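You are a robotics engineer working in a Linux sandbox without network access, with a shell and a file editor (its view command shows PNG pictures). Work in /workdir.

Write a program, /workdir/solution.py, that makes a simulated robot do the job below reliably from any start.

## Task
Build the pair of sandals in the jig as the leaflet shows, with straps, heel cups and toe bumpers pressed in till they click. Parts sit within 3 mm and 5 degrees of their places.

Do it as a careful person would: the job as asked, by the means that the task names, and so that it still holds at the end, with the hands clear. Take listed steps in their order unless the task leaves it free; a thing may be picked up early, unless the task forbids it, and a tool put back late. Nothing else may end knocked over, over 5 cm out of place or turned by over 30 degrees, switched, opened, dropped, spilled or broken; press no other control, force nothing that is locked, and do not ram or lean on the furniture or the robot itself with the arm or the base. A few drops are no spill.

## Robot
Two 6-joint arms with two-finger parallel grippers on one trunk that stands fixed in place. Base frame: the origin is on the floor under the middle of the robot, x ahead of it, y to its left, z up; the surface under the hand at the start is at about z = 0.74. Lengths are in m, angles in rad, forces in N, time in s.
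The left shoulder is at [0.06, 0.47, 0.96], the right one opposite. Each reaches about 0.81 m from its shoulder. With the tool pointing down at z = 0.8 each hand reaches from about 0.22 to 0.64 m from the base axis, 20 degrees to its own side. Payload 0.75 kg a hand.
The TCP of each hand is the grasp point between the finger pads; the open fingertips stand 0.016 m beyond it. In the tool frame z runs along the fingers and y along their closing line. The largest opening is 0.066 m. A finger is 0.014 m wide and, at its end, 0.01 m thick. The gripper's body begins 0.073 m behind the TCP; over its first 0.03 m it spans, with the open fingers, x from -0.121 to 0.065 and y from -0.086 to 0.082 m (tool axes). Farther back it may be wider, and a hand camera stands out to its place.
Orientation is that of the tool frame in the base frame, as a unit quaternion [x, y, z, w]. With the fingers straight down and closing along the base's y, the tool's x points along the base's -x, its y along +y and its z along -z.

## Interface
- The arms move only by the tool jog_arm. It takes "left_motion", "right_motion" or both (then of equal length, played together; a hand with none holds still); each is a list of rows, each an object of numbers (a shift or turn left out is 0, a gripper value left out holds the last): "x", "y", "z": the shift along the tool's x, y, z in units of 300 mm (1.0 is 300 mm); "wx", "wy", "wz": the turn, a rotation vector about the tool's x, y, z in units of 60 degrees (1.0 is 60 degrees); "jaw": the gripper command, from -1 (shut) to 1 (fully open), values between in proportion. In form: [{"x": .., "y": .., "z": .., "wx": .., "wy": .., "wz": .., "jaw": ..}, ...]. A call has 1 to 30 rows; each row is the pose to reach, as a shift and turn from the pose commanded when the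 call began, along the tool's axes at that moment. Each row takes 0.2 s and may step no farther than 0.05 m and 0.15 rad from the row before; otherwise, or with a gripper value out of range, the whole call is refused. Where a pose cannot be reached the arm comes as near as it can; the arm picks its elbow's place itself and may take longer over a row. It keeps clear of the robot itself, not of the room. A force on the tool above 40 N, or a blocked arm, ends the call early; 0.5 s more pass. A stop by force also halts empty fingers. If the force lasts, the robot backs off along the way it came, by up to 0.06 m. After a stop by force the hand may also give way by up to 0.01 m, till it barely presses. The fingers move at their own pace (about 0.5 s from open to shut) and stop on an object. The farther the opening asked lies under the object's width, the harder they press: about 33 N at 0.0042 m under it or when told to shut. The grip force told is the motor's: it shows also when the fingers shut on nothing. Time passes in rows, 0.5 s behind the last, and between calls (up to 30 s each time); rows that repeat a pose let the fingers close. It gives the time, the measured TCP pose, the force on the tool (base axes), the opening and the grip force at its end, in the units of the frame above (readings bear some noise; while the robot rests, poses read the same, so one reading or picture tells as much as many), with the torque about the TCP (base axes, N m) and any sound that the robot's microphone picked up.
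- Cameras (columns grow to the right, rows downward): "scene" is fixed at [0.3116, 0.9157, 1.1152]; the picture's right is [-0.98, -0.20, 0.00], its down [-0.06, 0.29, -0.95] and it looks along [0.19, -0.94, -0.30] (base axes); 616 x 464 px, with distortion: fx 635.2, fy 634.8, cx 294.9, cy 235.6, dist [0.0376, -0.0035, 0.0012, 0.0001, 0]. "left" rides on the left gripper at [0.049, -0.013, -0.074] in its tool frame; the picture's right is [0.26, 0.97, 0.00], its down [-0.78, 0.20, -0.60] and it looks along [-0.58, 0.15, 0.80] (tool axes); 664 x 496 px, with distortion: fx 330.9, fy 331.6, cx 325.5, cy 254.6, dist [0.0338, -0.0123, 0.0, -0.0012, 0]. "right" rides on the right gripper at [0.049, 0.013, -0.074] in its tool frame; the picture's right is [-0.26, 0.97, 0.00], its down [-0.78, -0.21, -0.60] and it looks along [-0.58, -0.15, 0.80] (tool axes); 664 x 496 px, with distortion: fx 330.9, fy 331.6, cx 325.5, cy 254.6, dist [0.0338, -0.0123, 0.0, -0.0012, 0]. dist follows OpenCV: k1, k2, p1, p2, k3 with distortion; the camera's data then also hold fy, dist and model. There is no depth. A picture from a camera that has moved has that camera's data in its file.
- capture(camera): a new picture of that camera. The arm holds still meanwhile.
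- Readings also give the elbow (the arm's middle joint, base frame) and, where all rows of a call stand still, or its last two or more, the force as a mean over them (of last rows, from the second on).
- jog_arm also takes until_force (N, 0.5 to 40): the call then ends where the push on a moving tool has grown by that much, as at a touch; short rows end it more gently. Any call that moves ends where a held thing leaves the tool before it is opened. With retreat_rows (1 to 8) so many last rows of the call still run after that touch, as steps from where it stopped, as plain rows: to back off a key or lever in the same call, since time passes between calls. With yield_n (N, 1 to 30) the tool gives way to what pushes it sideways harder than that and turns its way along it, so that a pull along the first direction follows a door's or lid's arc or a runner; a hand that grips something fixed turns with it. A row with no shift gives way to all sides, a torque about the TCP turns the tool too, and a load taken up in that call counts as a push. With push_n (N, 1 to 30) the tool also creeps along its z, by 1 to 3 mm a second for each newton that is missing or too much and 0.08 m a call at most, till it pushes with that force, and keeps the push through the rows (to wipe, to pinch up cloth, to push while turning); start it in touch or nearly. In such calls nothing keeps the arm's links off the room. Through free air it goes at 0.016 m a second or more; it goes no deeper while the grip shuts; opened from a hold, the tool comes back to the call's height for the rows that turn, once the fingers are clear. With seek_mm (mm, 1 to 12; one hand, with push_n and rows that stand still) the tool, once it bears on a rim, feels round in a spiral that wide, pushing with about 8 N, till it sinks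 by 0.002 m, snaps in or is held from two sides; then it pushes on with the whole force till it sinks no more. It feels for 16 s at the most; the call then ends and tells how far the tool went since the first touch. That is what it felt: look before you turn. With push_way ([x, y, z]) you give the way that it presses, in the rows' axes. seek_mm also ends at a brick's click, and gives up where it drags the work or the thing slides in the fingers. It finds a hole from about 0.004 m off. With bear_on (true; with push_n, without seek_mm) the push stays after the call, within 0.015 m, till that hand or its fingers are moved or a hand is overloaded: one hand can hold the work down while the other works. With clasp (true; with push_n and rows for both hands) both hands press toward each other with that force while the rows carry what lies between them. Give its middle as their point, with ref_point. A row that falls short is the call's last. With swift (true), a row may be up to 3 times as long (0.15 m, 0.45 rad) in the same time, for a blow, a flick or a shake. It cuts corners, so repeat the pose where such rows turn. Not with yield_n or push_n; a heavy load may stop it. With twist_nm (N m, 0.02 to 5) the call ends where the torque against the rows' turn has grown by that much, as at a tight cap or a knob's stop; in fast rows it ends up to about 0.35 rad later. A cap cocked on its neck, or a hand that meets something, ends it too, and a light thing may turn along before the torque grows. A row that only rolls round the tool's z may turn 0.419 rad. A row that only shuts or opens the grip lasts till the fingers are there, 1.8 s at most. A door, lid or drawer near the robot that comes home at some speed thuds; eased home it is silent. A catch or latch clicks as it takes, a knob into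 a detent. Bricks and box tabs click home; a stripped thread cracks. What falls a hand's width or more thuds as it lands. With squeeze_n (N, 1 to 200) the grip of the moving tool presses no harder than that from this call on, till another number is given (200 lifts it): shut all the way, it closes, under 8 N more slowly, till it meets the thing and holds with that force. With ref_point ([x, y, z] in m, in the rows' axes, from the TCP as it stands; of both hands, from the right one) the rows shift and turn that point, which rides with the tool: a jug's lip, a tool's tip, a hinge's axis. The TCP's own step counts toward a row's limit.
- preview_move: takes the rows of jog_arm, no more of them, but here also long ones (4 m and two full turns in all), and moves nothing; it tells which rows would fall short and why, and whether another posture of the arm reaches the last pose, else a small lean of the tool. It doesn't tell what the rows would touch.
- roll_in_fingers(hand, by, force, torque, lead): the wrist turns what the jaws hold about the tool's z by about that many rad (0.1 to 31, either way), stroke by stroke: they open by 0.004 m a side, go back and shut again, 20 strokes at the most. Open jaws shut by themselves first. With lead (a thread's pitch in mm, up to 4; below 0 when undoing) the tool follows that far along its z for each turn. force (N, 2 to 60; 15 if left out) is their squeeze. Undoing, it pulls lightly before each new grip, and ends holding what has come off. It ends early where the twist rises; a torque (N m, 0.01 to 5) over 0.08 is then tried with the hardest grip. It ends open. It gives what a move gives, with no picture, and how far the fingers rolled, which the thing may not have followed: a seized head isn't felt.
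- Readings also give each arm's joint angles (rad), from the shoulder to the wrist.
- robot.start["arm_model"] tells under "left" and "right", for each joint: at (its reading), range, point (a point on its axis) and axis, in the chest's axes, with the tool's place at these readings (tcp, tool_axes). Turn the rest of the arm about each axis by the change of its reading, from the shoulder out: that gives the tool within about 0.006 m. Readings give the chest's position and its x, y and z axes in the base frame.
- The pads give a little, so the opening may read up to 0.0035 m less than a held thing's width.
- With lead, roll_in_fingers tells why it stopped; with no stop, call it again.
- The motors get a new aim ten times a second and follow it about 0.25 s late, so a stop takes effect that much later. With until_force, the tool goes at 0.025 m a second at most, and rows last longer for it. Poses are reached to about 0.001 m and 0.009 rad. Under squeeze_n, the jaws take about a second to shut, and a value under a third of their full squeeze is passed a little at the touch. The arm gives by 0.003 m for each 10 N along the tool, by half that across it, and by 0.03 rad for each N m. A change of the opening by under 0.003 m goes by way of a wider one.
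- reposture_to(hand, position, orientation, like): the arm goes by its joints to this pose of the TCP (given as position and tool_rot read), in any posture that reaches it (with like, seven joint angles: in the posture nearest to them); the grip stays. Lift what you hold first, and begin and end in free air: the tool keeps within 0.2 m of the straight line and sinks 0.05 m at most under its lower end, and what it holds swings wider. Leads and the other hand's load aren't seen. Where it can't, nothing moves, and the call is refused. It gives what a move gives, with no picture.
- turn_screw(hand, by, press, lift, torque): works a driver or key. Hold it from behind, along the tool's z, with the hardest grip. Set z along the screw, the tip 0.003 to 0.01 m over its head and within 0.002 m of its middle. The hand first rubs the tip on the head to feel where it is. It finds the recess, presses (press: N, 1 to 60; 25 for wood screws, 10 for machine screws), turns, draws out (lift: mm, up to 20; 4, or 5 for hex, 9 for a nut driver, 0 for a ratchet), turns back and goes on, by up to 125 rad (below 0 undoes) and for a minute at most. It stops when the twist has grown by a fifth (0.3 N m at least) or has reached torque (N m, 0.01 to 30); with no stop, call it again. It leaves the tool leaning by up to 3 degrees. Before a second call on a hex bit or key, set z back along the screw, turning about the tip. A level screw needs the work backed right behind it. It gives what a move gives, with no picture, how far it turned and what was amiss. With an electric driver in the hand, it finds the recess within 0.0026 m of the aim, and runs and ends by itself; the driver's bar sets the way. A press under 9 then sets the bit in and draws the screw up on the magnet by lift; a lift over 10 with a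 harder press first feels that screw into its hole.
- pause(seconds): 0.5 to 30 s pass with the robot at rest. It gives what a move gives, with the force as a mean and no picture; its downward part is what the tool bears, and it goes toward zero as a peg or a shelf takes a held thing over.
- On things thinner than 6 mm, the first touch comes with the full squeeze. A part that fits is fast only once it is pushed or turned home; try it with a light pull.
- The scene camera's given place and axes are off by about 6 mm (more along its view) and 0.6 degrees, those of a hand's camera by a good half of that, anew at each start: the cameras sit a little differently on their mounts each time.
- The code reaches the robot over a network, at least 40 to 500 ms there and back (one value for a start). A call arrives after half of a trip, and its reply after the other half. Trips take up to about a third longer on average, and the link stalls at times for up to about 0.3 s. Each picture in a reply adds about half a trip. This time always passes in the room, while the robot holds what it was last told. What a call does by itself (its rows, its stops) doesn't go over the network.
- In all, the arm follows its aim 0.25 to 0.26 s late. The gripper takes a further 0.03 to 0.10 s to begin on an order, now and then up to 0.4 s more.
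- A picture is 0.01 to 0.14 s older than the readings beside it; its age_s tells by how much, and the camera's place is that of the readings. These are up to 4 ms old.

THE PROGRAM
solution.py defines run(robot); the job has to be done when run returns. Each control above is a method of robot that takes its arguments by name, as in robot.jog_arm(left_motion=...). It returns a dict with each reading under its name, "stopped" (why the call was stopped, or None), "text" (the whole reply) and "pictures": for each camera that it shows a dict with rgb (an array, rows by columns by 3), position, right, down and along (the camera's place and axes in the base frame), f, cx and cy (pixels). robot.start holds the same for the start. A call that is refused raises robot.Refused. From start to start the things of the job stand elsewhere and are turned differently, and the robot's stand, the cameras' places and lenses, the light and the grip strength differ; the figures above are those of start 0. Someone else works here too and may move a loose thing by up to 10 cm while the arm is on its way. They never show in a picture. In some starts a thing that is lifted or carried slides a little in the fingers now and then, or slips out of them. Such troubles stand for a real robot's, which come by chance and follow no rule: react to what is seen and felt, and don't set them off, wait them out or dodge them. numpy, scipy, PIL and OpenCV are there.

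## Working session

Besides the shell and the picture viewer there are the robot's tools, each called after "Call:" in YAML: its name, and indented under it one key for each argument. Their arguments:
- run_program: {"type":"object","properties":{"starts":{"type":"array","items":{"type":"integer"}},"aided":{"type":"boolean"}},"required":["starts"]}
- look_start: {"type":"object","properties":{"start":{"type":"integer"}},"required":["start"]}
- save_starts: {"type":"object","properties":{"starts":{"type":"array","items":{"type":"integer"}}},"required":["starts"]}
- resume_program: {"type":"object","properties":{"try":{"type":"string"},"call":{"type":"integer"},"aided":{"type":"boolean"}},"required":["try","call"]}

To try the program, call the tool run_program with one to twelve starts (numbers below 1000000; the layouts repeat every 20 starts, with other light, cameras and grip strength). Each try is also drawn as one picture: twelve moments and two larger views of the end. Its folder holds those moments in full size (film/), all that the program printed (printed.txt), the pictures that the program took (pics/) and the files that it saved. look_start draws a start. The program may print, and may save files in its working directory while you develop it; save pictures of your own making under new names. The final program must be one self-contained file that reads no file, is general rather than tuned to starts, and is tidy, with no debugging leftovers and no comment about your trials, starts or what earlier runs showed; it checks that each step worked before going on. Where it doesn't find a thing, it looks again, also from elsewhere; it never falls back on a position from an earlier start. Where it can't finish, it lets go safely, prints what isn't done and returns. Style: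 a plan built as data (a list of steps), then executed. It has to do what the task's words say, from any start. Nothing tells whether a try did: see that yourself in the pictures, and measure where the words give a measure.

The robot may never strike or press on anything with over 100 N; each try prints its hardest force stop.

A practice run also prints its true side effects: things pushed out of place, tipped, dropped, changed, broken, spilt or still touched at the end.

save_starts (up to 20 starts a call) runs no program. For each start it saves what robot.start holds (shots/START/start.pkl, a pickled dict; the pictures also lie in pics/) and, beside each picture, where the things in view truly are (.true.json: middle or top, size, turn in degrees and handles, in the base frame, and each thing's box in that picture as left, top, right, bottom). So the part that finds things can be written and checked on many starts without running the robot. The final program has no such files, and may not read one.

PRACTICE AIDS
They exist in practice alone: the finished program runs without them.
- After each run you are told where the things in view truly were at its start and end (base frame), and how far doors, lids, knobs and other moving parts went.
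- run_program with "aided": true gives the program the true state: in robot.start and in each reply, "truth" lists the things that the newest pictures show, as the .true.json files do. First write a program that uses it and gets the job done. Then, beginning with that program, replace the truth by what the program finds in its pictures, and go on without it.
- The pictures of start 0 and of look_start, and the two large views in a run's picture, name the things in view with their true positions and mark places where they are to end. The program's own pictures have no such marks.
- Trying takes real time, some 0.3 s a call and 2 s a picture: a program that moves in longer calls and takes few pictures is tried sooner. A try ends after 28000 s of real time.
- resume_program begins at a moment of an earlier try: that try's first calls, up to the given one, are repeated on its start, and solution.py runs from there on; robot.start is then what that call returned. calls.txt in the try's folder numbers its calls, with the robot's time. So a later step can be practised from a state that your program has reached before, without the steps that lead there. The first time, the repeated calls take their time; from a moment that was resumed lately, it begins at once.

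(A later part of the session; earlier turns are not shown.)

```bash
cd /workdir; ls; ls runs; wc -l src/*.py
```

```text
build.py
dev.py
explore_lib.py
kin.py
mk.py
params.json
params.py
pics
runs
shots
solution.py
src
start0
tmp
002_start0
003_start0
004_start0
005_start1
005_start2
006_start1
006_start2
007_start0
007_start1
007_start2
   80 src/a_head.py
  132 src/b_shapes.py
  126 src/c_models.py
  180 src/d_picture.py
  149 src/e_arm.py
  307 src/f_world.py
  237 src/g_job.py
 1211 total
```

```bash
cd /workdir; cat src/a_head.py src/b_shapes.py src/c_models.py
```

```text
"""Builds the pair of sandals in the jig, in the order of the leaflet."""
import itertools
from collections import namedtuple

import cv2
import numpy as np
from scipy.interpolate import CubicSpline
from scipy.spatial.transform import Rotation

MM = 0.001
DEG = np.pi / 180
TABLE = 0.74
UP = np.array([0.0, 0.0, 1.0])
HANDS = ("left", "right")


# ---------------------------------------------------------------- poses (4 x 4 matrices)

def rot(vector):
    return cv2.Rodrigues(np.array(vector, float))[0]


def rotvec(matrix):
    return Rotation.from_matrix(matrix).as_rotvec()


def rx(angle):
    return rot([angle, 0, 0])


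def ry(angle):
    return rot([0, angle, 0])


def rz(angle):
    return rot([0, 0, angle])


def pose(position=(0, 0, 0), axes=None):
    out = np.eye(4)
    out[:3, 3] = position
    if axes is not None:
        out[:3, :3] = axes
    return out


def inverse(a):
    return pose(-a[:3, :3].T @ a[:3, 3], a[:3, :3].T)


def apply(a, points):
    return np.asarray(points) @ a[:3, :3].T + a[:3, 3]


def nudged(a, delta):
    """The pose shifted by delta[:3] and turned about its origin by delta[3:], in the outer axes."""
    return pose(a[:3, 3] + delta[:3], rot(delta[3:]) @ a[:3, :3])


def shifted(a, shift):
    return pose(a[:3, 3] + shift, a[:3, :3])


def difference(a, b):
    """The nudge that takes pose b to pose a."""
    return np.r_[a[:3, 3] - b[:3, 3], rotvec(a[:3, :3] @ b[:3, :3].T)]


def yaw_of(a):
    return np.arctan2(a[1, 0], a[0, 0])


def unit(vectors):
    return vectors / np.maximum(np.linalg.norm(vectors, axis=-1, keepdims=True), 1e-12)


def norm(vector):
    return float(np.linalg.norm(vector))


# ---------------------------------------------------------------- shapes (outlines in mm)

def resampled(points, step=0.25):
    """A closed outline with evenly spaced points, counter-clockwise."""
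    points = np.asarray(points, float)
    ring = np.vstack([points, points[:1]])
    if np.sum(ring[:-1, 0] * ring[1:, 1] - ring[1:, 0] * ring[:-1, 1]) < 0:
        ring = ring[::-1]
    along = np.r_[0, np.cumsum(np.linalg.norm(np.diff(ring, axis=0), axis=1))]
    at = np.linspace(0, along[-1], int(along[-1] / step), endpoint=False)
    return np.c_[np.interp(at, along, ring[:, 0]), np.interp(at, along, ring[:, 1])]


def curve(points, closed=False, count=300):
    points = np.asarray(points, float)
    if closed:
        points = np.vstack([points, points[:1]])
    along = np.r_[0, np.cumsum(np.linalg.norm(np.diff(points, axis=0), axis=1))]
    spline = CubicSpline(along, points, bc_type="periodic" if closed else "not-a-knot")
    return spline(np.linspace(0, along[-1], count, endpoint=not closed))


def oblong(x, y, length, width, radius):
    corners = []
    for quarter, (sx, sy) in enumerate(((1, 1), (-1, 1), (-1, -1), (1, -1))):
        angle = (quarter + np.linspace(0, 1, 13)) * np.pi / 2
        corners.append(np.c_[x + sx * (length / 2 - radius) + radius * np.cos(angle),
                             y + sy * (width / 2 - radius) + radius * np.sin(angle)])
    return np.vstack(corners)


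def disc(x, y, diameter):
    return oblong(x, y, diameter, diameter, diameter / 2)


def band(line, width, rounded=False):
    """The outline of a strip along a line, with square or round ends."""
    tangent = unit(np.gradient(line, axis=0))
    side = tangent[:, ::-1] * [-1, 1]
    angle = np.linspace(0, np.pi, 13)[1:-1, None]
    outline = []
    for sign, end in ((1, -1), (-1, 0)):
        outline.append((line + sign * side * width / 2)[::sign])
        if rounded:
            outline.append(line[end] + sign * width / 2 * (np.cos(angle) * side[end] + np.sin(angle) * tangent[end]))
    return np.vstack(outline)


def both_halves(half, axis):
    """A line from its first half, which ends on the mirror line."""
    half = np.asarray(half, float)
    return np.vstack([half, half[-2::-1] * np.where(np.arange(2) == axis, -1, 1)])


Edges = namedtuple("Edges", "point normal tangent colour rim doubt")


class Prism:
    """An outline with holes, extruded from low to high along the z of its axes, with bevelled rims."""
    CELL = 0.4

    def __init__(self, outline, low, high, colour, bevel=(0, 0), holes=(), hole_bevel=0.0, axes=np.eye(3),
                 doubt=0.3, hidden=()):
        self.low, self.high, self.colour, self.axes = low, high, colour, axes
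        self.bevel, self.hole_bevel, self.doubt, self.hidden = bevel, hole_bevel, doubt, hidden
        self.loops = [resampled(outline)] + [resampled(hole)[::-1] for hole in holes]
        self.normals = [unit(np.roll(loop, -2, 0) - np.roll(loop, 2, 0))[:, ::-1] * [1, -1] for loop in self.loops]
        self.box = np.array([[*self.loops[0].min(0), low], [*self.loops[0].max(0), high]])
        self.corner = self.box[0, :2] - 2
        filled = np.zeros(((self.box[1, :2] + 2 - self.corner) / self.CELL).astype(int)[::-1], np.uint8)
        cv2.fillPoly(filled, [np.int32((loop - self.corner) / self.CELL * 16) for loop in self.loops], 1, shift=4)
        self.depth_map = (cv2.distanceTransform(filled, cv2.DIST_L2, 5) - 1) * self.CELL

    def depth(self, points):
        """How far points (mm, in the prism's axes) lie inside it; negative outside."""
        cell = np.rint((points[..., :2] - self.corner) / self.CELL).astype(int)
        rows, columns = self.depth_map.shape
        side = self.depth_map[np.clip(cell[..., 1], 0, rows - 1), np.clip(cell[..., 0], 0, columns - 1)]
        under, over = self.high - points[..., 2], points[..., 2] - self.low
        return np.minimum.reduce([side, under, over, (side + under - self.bevel[1]) * 0.7,
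                                  (side + over - self.bevel[0]) * 0.7])

    def hides(self, eye, points):
        """Which points the prism hides from the eye (metres, in the body's frame)."""
        eye, points = eye @ self.axes / MM, points @ self.axes / MM
        way = np.where(abs(eye - points) < 1e-9, 1e-9, eye - points)
        cuts = (self.box[:, None] - points) / way
        first, last = np.maximum(cuts.min(0).max(1), 0), np.minimum(cuts.max(0).min(1), 1)
        hit = np.flatnonzero(first < last)
        out = np.zeros(len(points), bool)
        if len(hit):
            at = first[hit, None] + (last - first)[hit, None] * np.linspace(0.01, 0.99, 28)
            out[hit] = self.depth(points[hit, None] + at[..., None] * way[hit, None]).max(1) > 0.45
        return out

    def edges(self, eye, spacing):
        """Points along the contours that the eye sees, about spacing (mm) apart."""
        eye = eye @ self.axes / MM
        found = []

        def add(point, normal, tangent, is_hole):
            count = len(point)
            found.append((point, normal, tangent, np.full(count, is_hole),
                          np.full(count, self.doubt * (0.4 if is_hole else 1))))

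        add(*np.zeros((3, 0, 3)), False)
        for number, (loop, normals) in enumerate(zip(self.loops, self.normals)):
            is_hole = number > 0
            stride = max(1, min(int(spacing / 0.25), len(loop) // 12))
            flat, wall = (np.c_[v[::stride], np.zeros(len(v[::stride]))] for v in (loop, normals))
            for name, level, sign, bevel in (("low", self.low, -1, self.bevel[0]), ("high", self.high, 1, self.bevel[1])):
                if name in self.hidden and not is_hole or is_hole and (eye[2] - level) * sign < 0:
                    continue
                bevel = self.hole_bevel if is_hole else bevel
                sight, cap = flat + UP * level - eye, UP * sign
                a, b = np.sum(wall * sight, 1)[:, None], (sight @ cap)[:, None]
                keep = (a * b < 0)[:, 0] | is_hole
                normal = wall if is_hole else unit(abs(b) * wall + abs(a) * cap)
                point = flat + UP * level - bevel * np.where((abs(a) > abs(b)) | is_hole, wall, cap)
                add(point[keep], normal[keep], np.cross(UP, wall)[keep], is_hole)
            if not is_hole:
                facing = np.sum(normals * (loop - eye[:2]), 1) > 0
                levels = np.arange(self.low + self.bevel[0] + spacing / 2, self.high - self.bevel[1] - 0.5, spacing)
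                for at in np.flatnonzero(facing != np.roll(facing, 1)):
                    normal = unit(np.r_[(loop[at] - eye[:2])[::-1] * [1, -1], 0])
                    ones = np.ones((len(levels), 1))
                    add(np.c_[ones * loop[at], levels], ones * normal * np.sign(normal[:2] @ normals[at]), ones * UP, False)
        point, normal, tangent, rim, doubt = (np.concatenate(column) for column in zip(*found))
        return Edges(point @ self.axes.T * MM, normal @ self.axes.T, tangent @ self.axes.T,
                     np.full(len(point), self.colour, object), rim, doubt * MM)


# ---------------------------------------------------------------- the things of the job (mm; left sandal, toe to +x)

SOLE = curve(@sole@, closed=True)
POCKETS = {"heel cushion": @heel@, "shank": @shank@, "ball cushion": @ball@}
INSERTS = {"heel cushion": (22, 22, 11), "shank": (48, 10, @shankr@), "ball cushion": (32, 22, @ballr@)}
SOCKETS = {"heel cup": @cuph@,
           "toe bumper": @bumh@,
           "instep strap": @insh@,
           "middle strap": @midh@,
           "toe strap": @toeh@}
WALLS = {"heel cup": (@cup@, @cupw@, @cuptop@),
         "toe bumper": (@bum@, @bumw@, @bumtop@)}
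ARCHES = {"instep strap": @ins@,
          "middle strap": @mid@,
          "toe strap": @toe@}
COLOURS = {"outsole": "white", "footbed": "cork", "shank": "black", "heel cushion": "blue", "ball cushion": "pink",
           "heel cup": "teal", "toe bumper": "purple", "instep strap": "red", "middle strap": "orange",
           "toe strap": "yellow"}
SOLE_HEIGHT, TREAD, PEG = 12.0, @tread@, @peg@
PLATE, NEST = @plate@, @nest@
RACK = @rack@
RACK_PLACES = dict(zip(SOCKETS, zip((@cupx@, @bumx@, 0, 0, 0), @slots@)))
ACROSS = np.array([[0.0, 0, 1], [1, 0, 0], [0, 1, 0]])


def pegs_of(kind):
    return np.array(SOCKETS[kind]) - np.mean(SOCKETS[kind], 0)


def pocket(kind):
    length, width, radius = INSERTS[kind]
    return oblong(*POCKETS[kind], length + @clear@, width + @clear@, radius + @clear@ / 2)


def sole_prisms(kind, side):
    flip = [1, side]
    pockets = [name for name in POCKETS if kind == "outsole" or name != "shank"]
    holes = [disc(x, y, @hole@) for places in SOCKETS.values() for x, y in places] + [pocket(name) for name in pockets]
    holes = [hole * flip for hole in holes]
    if kind == "footbed":
        return [Prism(SOLE * flip, 0, SOLE_HEIGHT, "cork", (@bedbev@, @bedbev@), holes, hidden=["low"])]
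    return [Prism(SOLE * flip, TREAD, SOLE_HEIGHT, "white", (0, @solebev@), holes, hidden=["low"]),
            Prism(SOLE * flip, 0, TREAD, "brown", hidden=["low", "high"], doubt=2)]


def part_prisms(kind, side):
    """A part's shape. Its origin is under its middle; that of a pegged part is where the pegs begin."""
    colour = COLOURS[kind]
    if kind in ("outsole", "footbed"):
        return sole_prisms(kind, side)
    if kind in INSERTS:
        height, bevel = (14, @shankbev@) if kind == "shank" else (20, @cushbev@)
        return [Prism(oblong(0, 0, *INSERTS[kind]), 0, height, colour, (bevel, bevel), doubt=0.2)]
    if kind in WALLS:
        half, width, height = WALLS[kind]
        body = Prism(band(curve(both_halves(half, 1)), width, True), 0, height, colour, (0, @cupbev@), doubt=0.2)
    else:
        arch = curve(both_halves(ARCHES[kind], 0))
        outline = band(arch, np.interp(arch[:, 1:], (0, arch[:, 1].max()), @strapw@))
        body = Prism(outline, -8, 8, colour, (@strapbev@, @strapbev@), axes=ACROSS, doubt=0.25)
    return [body] + [Prism(disc(x, y, @pegd@), -PEG, 0, "peg", (@pegbev@, 0), doubt=0.15, hidden=["high"])
                     for x, y in pegs_of(kind)]


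def jig_prisms():
    length, width, height = PLATE
    prisms = [Prism(oblong(0, 0, length, width, @plater@), 0, height, "green", (0, 0.5), doubt=0.5)]
    loop = resampled(SOLE)
    outward = unit(np.roll(loop, -8, 0) - np.roll(loop, 8, 0))[:, ::-1] * [1, -1]
    line = loop + outward * (@ribgap@ + @ribw@ / 2)
    heel_end, toe_end = @ribends@
    for chosen in (loop[:, 0] < heel_end, loop[:, 0] > toe_end):
        start = np.argmax(chosen & ~np.roll(chosen, 1))
        rib = band(np.roll(line, -start, 0)[:chosen.sum():4], @ribw@) + NEST
        prisms += [Prism(rib * [1, side], height, height + @ribh@, "grey", (0, @ribbev@)) for side in (1, -1)]
    return prisms


def rack_prisms():
    length, width, height = RACK
    holes = [disc(x + dx, side * y + dy, @hole@) for kind, (x, y) in RACK_PLACES.items()
             for side in (1, -1) for dx, dy in pegs_of(kind)]
    return [Prism(oblong(0, 0, width, length, @rackr@), 0, height, "green", (0, @rackbev@), holes, doubt=0.5)]


def rack_place(kind, side):
    x, y = RACK_PLACES[kind]
    return pose(np.array([x, side * y, RACK[2]]) * MM)


def seat(kind, side):
    """Where a part belongs: an outsole in the jig, the others in the frame of the sole that takes them."""
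    if kind == "outsole":
        place = (*NEST, PLATE[2])
    elif kind == "footbed":
        place = (0, 0, SOLE_HEIGHT)
    elif kind in POCKETS:
        place = (*POCKETS[kind], TREAD)
    else:
        place = (*np.mean(SOCKETS[kind], 0), SOLE_HEIGHT)
    return pose(np.array(place) * [MM, side * MM, MM])


class Body:
    """A rigid thing. Its pose is given in its parent: the base frame (None), another body or a hand's tool."""

    def __init__(self, kind, side, prisms):
        self.kind, self.side, self.prisms = kind, side, prisms
        self.parent, self.pose, self.slot, self.quality = None, None, None, None
        corners = np.vstack([np.array(list(itertools.product(*p.box.T))) @ p.axes.T for p in prisms]) * MM
        self.box = np.array([corners.min(0), corners.max(0)])
        self.middle, self.radius = self.box.mean(0), norm(self.box[1] - self.box[0]) / 2

    def __str__(self):
        return {1: "left ", -1: "right ", 0: ""}[self.side] + self.kind

    def edges(self, eye, spacing):
        return Edges(*(np.concatenate(column) for column in zip(*(p.edges(eye, spacing) for p in self.prisms))))

    def hides(self, eye, points):
        return np.any([prism.hides(eye, points) for prism in self.prisms], 0)

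    def holds(self, points):
        return np.any([prism.depth(points @ prism.axes / MM) > 0 for prism in self.prisms], 0)
```

```bash
cd /workdir; cat src/d_picture.py src/e_arm.py
```

```text
# ---------------------------------------------------------------- pictures

HUES = {"red": (357, 11, 0.50, 1.1), "orange": (26, 11, 0.72, 1.1), "cork": (30, 12, 0.33, 0.74),
        "brown": (28, 12, 0.45, 0.90), "yellow": (49, 10, 0.55, 1.1), "green": (140, 27, 0.17, 0.75),
        "teal": (183, 14, 0.45, 1.1), "blue": (214, 13, 0.55, 1.1), "purple": (268, 20, 0.35, 1.1),
        "pink": (335, 15, 0.20, 0.62)}
FINGER = @finger@
Contour = namedtuple("Contour", "point pixel across colour rim doubt")


def ramp(value, zero, one):
    return np.clip((value - zero) / (one - zero), 0, 1)


def sample(image, pixels):
    pixels = pixels.astype(np.float32)
    return cv2.remap(image, pixels[..., 0], pixels[..., 1], cv2.INTER_LINEAR, borderMode=cv2.BORDER_REPLICATE)


def white_balance(rgb):
    """Gains that make the bench, the commonest nearly grey surface, grey."""
    pixels = rgb[::3, ::3].reshape(-1, 3).astype(float)
    pixels = pixels[(pixels.min(1) > 70) & (pixels.max(1) < 245)]
    gains = np.ones(3)
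    for limit in (0.25, 0.12, 0.06):
        balanced = pixels * gains
        grey = pixels[np.ptp(balanced, axis=1) < limit * balanced.max(1)]
        if len(grey) > 100:
            gains = 1 / np.median(grey / grey.mean(1, keepdims=True), 0)
    return gains


def finger_points(gap, side):
    """Corners of one finger in the tool frame: tip (2), outer edge, inner edge, knuckle (2)."""
    return (np.array(FINGER) * MM + [0, gap / 2, 0]) * [1, side, 1]


class Picture:
    def __init__(self, shot, gains):
        self.focus = np.array([shot["f"], shot.get("fy", shot["f"])])
        self.centre = np.array([shot["cx"], shot["cy"]])
        self.distortion = np.array(shot.get("dist", np.zeros(5)), float)
        self.rgb = cv2.GaussianBlur(np.float32(shot["rgb"] * gains), (0, 0), 0.6)
        self.size = np.array(self.rgb.shape[1::-1])
        self.hue, self.saturation, self.value = cv2.split(cv2.cvtColor(self.rgb, cv2.COLOR_RGB2HSV))
        light = self.rgb @ np.float32([0.3, 0.55, 0.15])
        self.channels = np.dstack([light, self.rgb[..., 0] - light, self.rgb[..., 2] - light])
        self.seen = set()
        self.unmask()

    def unmask(self):
        self.clear, self.maps = np.ones(self.hue.shape, np.float32), {}

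    def project(self, points):
        """Pixels of points in the camera's frame."""
        flat = points[..., :2] / np.maximum(points[..., 2:], 1e-3)
        flat = flat / np.maximum(1, np.linalg.norm(flat, axis=-1, keepdims=True) / 2.2)
        k1, k2, p1, p2, k3 = self.distortion
        x, y = flat[..., 0], flat[..., 1]
        r = np.minimum(x * x + y * y, 2.0)
        skew = np.stack([2 * p1 * x * y + p2 * (r + 2 * x * x), p1 * (r + 2 * y * y) + 2 * p2 * x * y], -1)
        return (flat * (1 + r * (k1 + r * (k2 + r * k3)))[..., None] + skew) * self.focus + self.centre

    def slopes(self, points):
        """How the pixels of points change with the points: n x 2 x 3."""
        out = np.zeros((len(points), 2, 3))
        out[:, 0, 0] = out[:, 1, 1] = 1
        out[:, :, 2] = -points[:, :2] / points[:, 2:]
        return out * self.focus[:, None] / points[:, 2:, None]

    def rays(self, pixels):
        flat = (np.reshape(pixels, (-1, 2)) - self.centre) / self.focus
        flat = cv2.undistortPoints(flat[:, None], np.eye(3), self.distortion)[:, 0]
        return np.c_[flat, np.ones(len(flat))]

    def mask_fingers(self, mount, gap):
        covered = np.zeros(self.clear.shape, np.uint8)
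        for side in (1, -1):
            corners = apply(inverse(mount), finger_points(gap, side))
            for chosen in ((0, 1, 2, 3), (1, 3, 4, 5)):
                ends = corners[list(chosen)]
                points = np.concatenate([np.linspace(a, b, 12) for a, b in itertools.combinations(ends, 2)])
                cv2.fillConvexPoly(covered, cv2.convexHull(np.int32(self.project(points))), 1)
        self.clear = np.float32(1 - cv2.dilate(covered, np.ones((7, 7), np.uint8)))
        self.clear[[0, 1, -2, -1]] = self.clear[:, [0, 1, -2, -1]] = 0
        self.maps = {}

    def likeness(self, colour, blur=0):
        """Per pixel, from 0 to 1, how well it matches a colour."""
        if (colour, blur) not in self.maps:
            self.maps[colour, blur] = self.blurred(self.likeness(colour), blur) if blur else self.match(colour)
        return self.maps[colour, blur]

    def blurred(self, image, blur):
        weight = cv2.GaussianBlur(self.clear, (0, 0), blur)
        return cv2.GaussianBlur(image * self.clear, (0, 0), blur) / np.maximum(weight, 0.05)

    def match(self, colour):
        if colour in HUES:
            hue, spread, least, most = HUES[colour]
            off = abs((self.hue - hue + 180) % 360 - 180)
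            return (ramp(off, 1.4 * spread, 0.8 * spread) * ramp(self.saturation, least - 0.08, least + 0.04)
                    * ramp(self.saturation, most + 0.08, most - 0.02) * ramp(self.value, 12, 30))
        grey = (self.saturation < 0.15) & (self.clear > 0) & (self.value > 70)
        bench = np.median(self.value[grey]) if grey.sum() > 500 else 150
        if colour == "black":
            return ramp(self.value, 0.55 * bench, 0.38 * bench) * ramp(self.saturation, 0.45, 0.3)
        pale = ramp(self.saturation, 0.3, 0.17) * ramp(self.value, 40, 65)
        return pale * (ramp(self.value, 0.9 * bench, min(1.3 * bench, 250)) * 0.6 + 0.4) if colour == "white" else pale

    def contour(self, body, bodies, views, spacing=4.0):
        """The edge points of a body that can be seen; views holds each body's pose in the camera's frame."""
        view = views[body]
        eye = inverse(view)[:3, 3]
        distance = max(norm(np.clip(eye, *body.box) - eye), 0.06)
        edges = body.edges(eye, min(spacing * distance / self.focus[0] / MM, 4.0))
        points = apply(view, edges.point)
        pixels = self.project(points)
        keep = np.flatnonzero((points[:, 2] > 0.02) & np.all((pixels > 3) & (pixels < self.size - 4), 1))
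        keep = keep[self.clear[pixels[keep, 1].astype(int), pixels[keep, 0].astype(int)] > 0]
        for other in bodies:
            back = inverse(views[other])
            if len(keep) and self.may_hide(other, views[other], points[keep]):
                keep = keep[~other.hides(back[:3, 3], apply(back, points[keep]))]
        slopes = self.slopes(points[keep])
        along, outward = (np.einsum("nij,nj->ni", slopes, v[keep] @ view[:3, :3].T) for v in (edges.tangent, edges.normal))
        across = unit(along[:, ::-1] * [1, -1])
        across *= np.where(np.sum(across * outward, 1) < 0, -1, 1)[:, None]
        doubt = np.hypot(0.35, edges.doubt[keep] * self.focus[0] / points[keep, 2])
        return Contour(edges.point[keep], pixels[keep], across, edges.colour[keep], edges.rim[keep], doubt)

    @staticmethod
    def may_hide(body, view, points):
        middle = apply(view, body.middle)
        along = np.clip(points @ middle / np.sum(points * points, 1), 0, 1)
        return np.linalg.norm(along[:, None] * points - middle, axis=1).min() < body.radius

    def find_edges(self, contour, reach):
        """How far (px) along its normal each contour point meets a fitting edge, and how clear that is (0: none)."""
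        count = len(contour.pixel)
        if not count:
            return np.zeros(0), np.zeros(0)
        steps = np.arange(-2 * int(reach) - 7, 2 * int(reach) + 8) / 2
        pixels = contour.pixel[:, None] + steps[:, None] * contour.across[:, None]
        profile, clear = sample(self.channels, pixels), sample(self.clear, pixels)
        own = np.zeros(clear.shape, np.float32)
        for colour in set(contour.colour):
            chosen = contour.colour == colour
            own[chosen] = sample(self.likeness(colour), pixels[chosen])

        def at(values, offset):
            return values[:, 6 + offset:values.shape[1] - 6 + offset]

        change = at(profile, -2) - at(profile, 2)
        tint = np.linalg.norm(change * np.float32([0.5, 1.3, 1.3]), axis=2)
        white, black, peg = (contour.colour[:, None] == colour for colour in ("white", "black", "peg"))
        by_light = white | black | contour.rim[:, None]
        strength = np.where(by_light, np.where(black, -1, 1) * change[..., 0], tint)
        inside, outside = (at(own, -4) + at(own, -6)) / 2, np.minimum(at(own, 4), at(own, 6))
        score = np.sqrt(np.maximum(strength, 0)) * inside * np.where(by_light, 1, 1 - np.where(peg, 0.7, 0.9) * outside)
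        score *= (at(clear, -3) > 0.99) & (at(clear, 3) > 0.99) & (strength > 7)
        peak = (strength[:, 1:-1] >= strength[:, :-2]) & (strength[:, 1:-1] > strength[:, 2:])
        places, score = steps[7:-7], score[:, 1:-1] * peak
        best = np.argmax(score * np.exp(-(places / reach) ** 2), 1)
        rows = np.arange(count)
        before, top, after = (strength[rows, best + k] for k in range(3))
        fine = 0.25 * (before - after) / np.minimum(before - 2 * top + after, -1e-3)
        return places[best] + np.clip(fine, -0.25, 0.25), ramp(score[rows, best], 0.8, 4.0)

    def agreement(self, contour, pixels, blur):
        """For many placings of a contour (m x n x 2), how far its colours lie inside it rather than outside."""
        total = np.zeros(len(pixels))
        for colour in set(contour.colour) - {"peg", "brown"}:
            chosen = contour.colour == colour
            step, at = blur * contour.across[chosen], pixels[:, chosen]
            image = self.likeness(colour, blur * 0.7)
            total += np.sum((sample(image, at - step) - sample(image, at + step)) * sample(self.clear, at), 1)
        return total


# ---------------------------------------------------------------- the arms

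DOWN = np.diag([-1.0, 1, -1])
JOINT_AXES = np.eye(3)[[2, 1, 1, 2, 1, 2]]
LINKS = np.array([[0, 0, 0], [0.06, 0, 0.3], [0, 0, 0.3], [0, 0, 0], [0, 0, 0.1997], [0, 0, 0]])
REACH = 0.603
OPEN = 0.066
MOUNTS = {"left": pose([0.049, -0.0125, -0.074], rot(np.array([-31.19, -24.01, 72.36]) * DEG)),
          "right": pose([0.049, 0.0125, -0.074], rot(np.array([-25.68, -33.41, 100.85]) * DEG))}
STIFFNESS = np.array([70.0, 250, 230, 100, 100, 14])
FRICTION = np.array([0.008, 0.014, -0.007, 0.004, 0.004, 0.008])
TRIM_DOUBT = np.r_[[0.035] * 3, [0.05] * 3, [0.02] * 4, [0.005] * 3, [0.001] * 3, [0.005] * 3, [0.0006] * 3, [0.002] * 3]
WANDER = slice(19, 25)


def attitude(yaw, tilt):
    """Tool axes with the fingers leaning forward by tilt, then turned about the vertical."""
    return rz(yaw) @ ry(-tilt) @ DOWN


class Hand:
    """One arm: its readings, its kinematics, and the trim that takes readings to true poses."""

    def __init__(self, robot, name):
        self.robot, self.name = robot, name
        self.side = 1 if name == "left" else -1
        self.signs = np.where(JOINT_AXES[:, 2] > 0, -self.side, 1)
        self.shoulder = np.array([0.06, 0.47 * self.side, 0.96])
        self.mount, self.trim, self.slot = MOUNTS[name], np.zeros(len(TRIM_DOUBT)), None
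        self.gains, self.looked_from, self.load = None, None, None
        self.read(robot.start)
        self.command, self.opening = self.forward(self.angles)[0], OPEN
        self.sag, self.sag_doubt = np.zeros(6), 0.004

    def read(self, reply):
        self.angles = np.delete(reply[self.name + "_joint angles"], 2)
        self.gap = reply[self.name + "_finger_gap"]
        self.force = np.array(reply.get(self.name + "_mean force", reply[self.name + "_contact_force"]))

    def forward(self, angles):
        """The tool's pose and its Jacobian."""
        place, axes, points, ways = self.shoulder, np.eye(3), [], []
        for axis, link, angle in zip(JOINT_AXES * self.signs[:, None], LINKS, angles):
            points.append(place)
            ways.append(axes @ axis)
            axes = axes @ rot(axis * angle)
            place = place + axes @ link
        return pose(place, axes), np.hstack([np.cross(ways, place - np.array(points)), ways]).T

    def wrist(self, tool):
        return tool[:3, 3] - tool[:3, 2] * LINKS[4, 2] - self.shoulder

    def within_reach(self, tool):
        wrist = self.wrist(tool)
        return shifted(tool, unit(wrist) * min(0, REACH - norm(wrist)))

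    def solve(self, tool):
        wrist = self.wrist(self.within_reach(tool))
        upper, lower, crank = norm(LINKS[1]), LINKS[2, 2], np.arctan2(LINKS[1, 0], LINKS[1, 2])
        bend = np.arccos(np.clip((wrist @ wrist - upper ** 2 - lower ** 2) / (2 * upper * lower), -1, 1))
        waist = np.arctan2(wrist[1], wrist[0])
        lean = np.arctan2(norm(wrist[:2]), wrist[2]) - np.arctan2(lower * np.sin(bend), upper + lower * np.cos(bend))
        rest = (rz(waist) @ ry(lean + bend)).T @ tool[:3, :3]
        return self.signs * [waist, lean - crank, bend + crank, np.arctan2(rest[1, 2], rest[0, 2]),
                             np.arccos(np.clip(rest[2, 2], -1, 1)), np.arctan2(rest[2, 1], -rest[2, 0])]

    def true_pose(self, angles):
        """Where the tool truly is at these readings, and how that changes with the trim."""
        weight = -self.forward(angles)[1][2, 1:5]
        tool, jacobian = self.forward(angles + self.trim[:6] + np.r_[0, weight * self.trim[6:10], 0])
        slopes = np.hstack([jacobian, jacobian[:, 1:5] * weight, np.eye(6)[:, :3], np.kron(np.eye(2), tool[:3, :3]), np.eye(6)])
        return nudged(tool, slopes[:, 10:] @ self.trim[10:]), slopes

    @property
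    def tool(self):
        return self.true_pose(self.angles)[0]

    @property
    def camera(self):
        return self.tool @ self.mount

    def reading_for(self, target):
        """The pose that the arm reads when the tool is truly at the target."""
        reading = target
        for _ in range(4):
            angles = self.solve(reading)
            reading = nudged(self.forward(angles)[0], difference(target, self.true_pose(angles)[0]))
        return reading

    def command_for(self, target, push=0.0):
        """The command that takes the tool to the target, there to bear down with push (N)."""
        reading = self.reading_for(target)
        jacobian = self.forward(self.solve(reading))[1]
        return nudged(reading, jacobian @ (-push * jacobian[2] / STIFFNESS) - self.sag)

    def send(self, commands, **options):
        """Plays commanded poses as rows. Tells whether all of them ran."""
        for first in range(0, len(commands), 30):
            rows, chunk = [], [self.within_reach(c) for c in commands[first:first + 30]]
            for command in chunk:
                step = inverse(self.command) @ command
                values = np.r_[step[:3, 3] / 0.3, rotvec(step[:3, :3]) / (60 * DEG), 2 * self.opening / OPEN - 1]
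                rows.append(dict(zip(("x", "y", "z", "wx", "wy", "wz", "jaw"), map(float, values))))
            self.reply = self.robot.jog_arm(**{self.name + "_motion": rows}, **options)
            self.read(self.reply)
            self.sag_doubt = np.hypot(self.sag_doubt, 0.015 * norm(difference(chunk[-1], self.command)[:3]))
            self.command = chunk[-1]
            if self.reply["stopped"] or "out of reach" in self.reply["text"]:
                self.command, self.sag_doubt = self.forward(self.angles)[0], 0.01
                self.sag = np.zeros(6)
                return False
        return True

    def line(self, command, step=0.035, least=1):
        delta = difference(command, self.command)
        count = max(least, int(np.ceil(max(norm(delta[:3]) / step, norm(delta[3:]) / 0.12))))
        return [nudged(self.command, delta * k / count) for k in range(1, count + 1)]

    def shaken(self, commands, strengths):
        """Commands with a quick to and fro of the joints laid over them, which frees them from their friction."""
        shake = self.forward(self.solve(commands[-1]))[1] @ FRICTION
        return [nudged(c, shake * s * (-1) ** k) for k, (c, s) in enumerate(zip(commands, strengths))]

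    def learn_sag(self, doubt):
        gain = self.sag_doubt ** 2 / (self.sag_doubt ** 2 + doubt ** 2)
        self.sag += gain * (difference(self.forward(self.angles)[0], self.command) - self.sag)
        self.sag_doubt = np.hypot(self.sag_doubt * np.sqrt(1 - gain), 0.0004)

    def move(self, target, step=0.035):
        """Goes straight to a true pose, to within a few millimetres."""
        done = self.send(self.line(self.command_for(target), step))
        if done:
            self.learn_sag(0.006)
        return done

    def settle(self, target, step=0.02):
        """Goes straight to a true pose and shakes off the friction there."""
        way = self.line(self.command_for(target), step)
        fading = np.linspace(1.8, 0, 9)
        done = self.send(way[:-1] + self.shaken(way[-1:] * len(fading), fading))
        if done:
            self.learn_sag(0.0008)
        return done

    def set_fingers(self, opening):
        self.opening = min(opening, OPEN)
        self.send([self.command] * 3)
```

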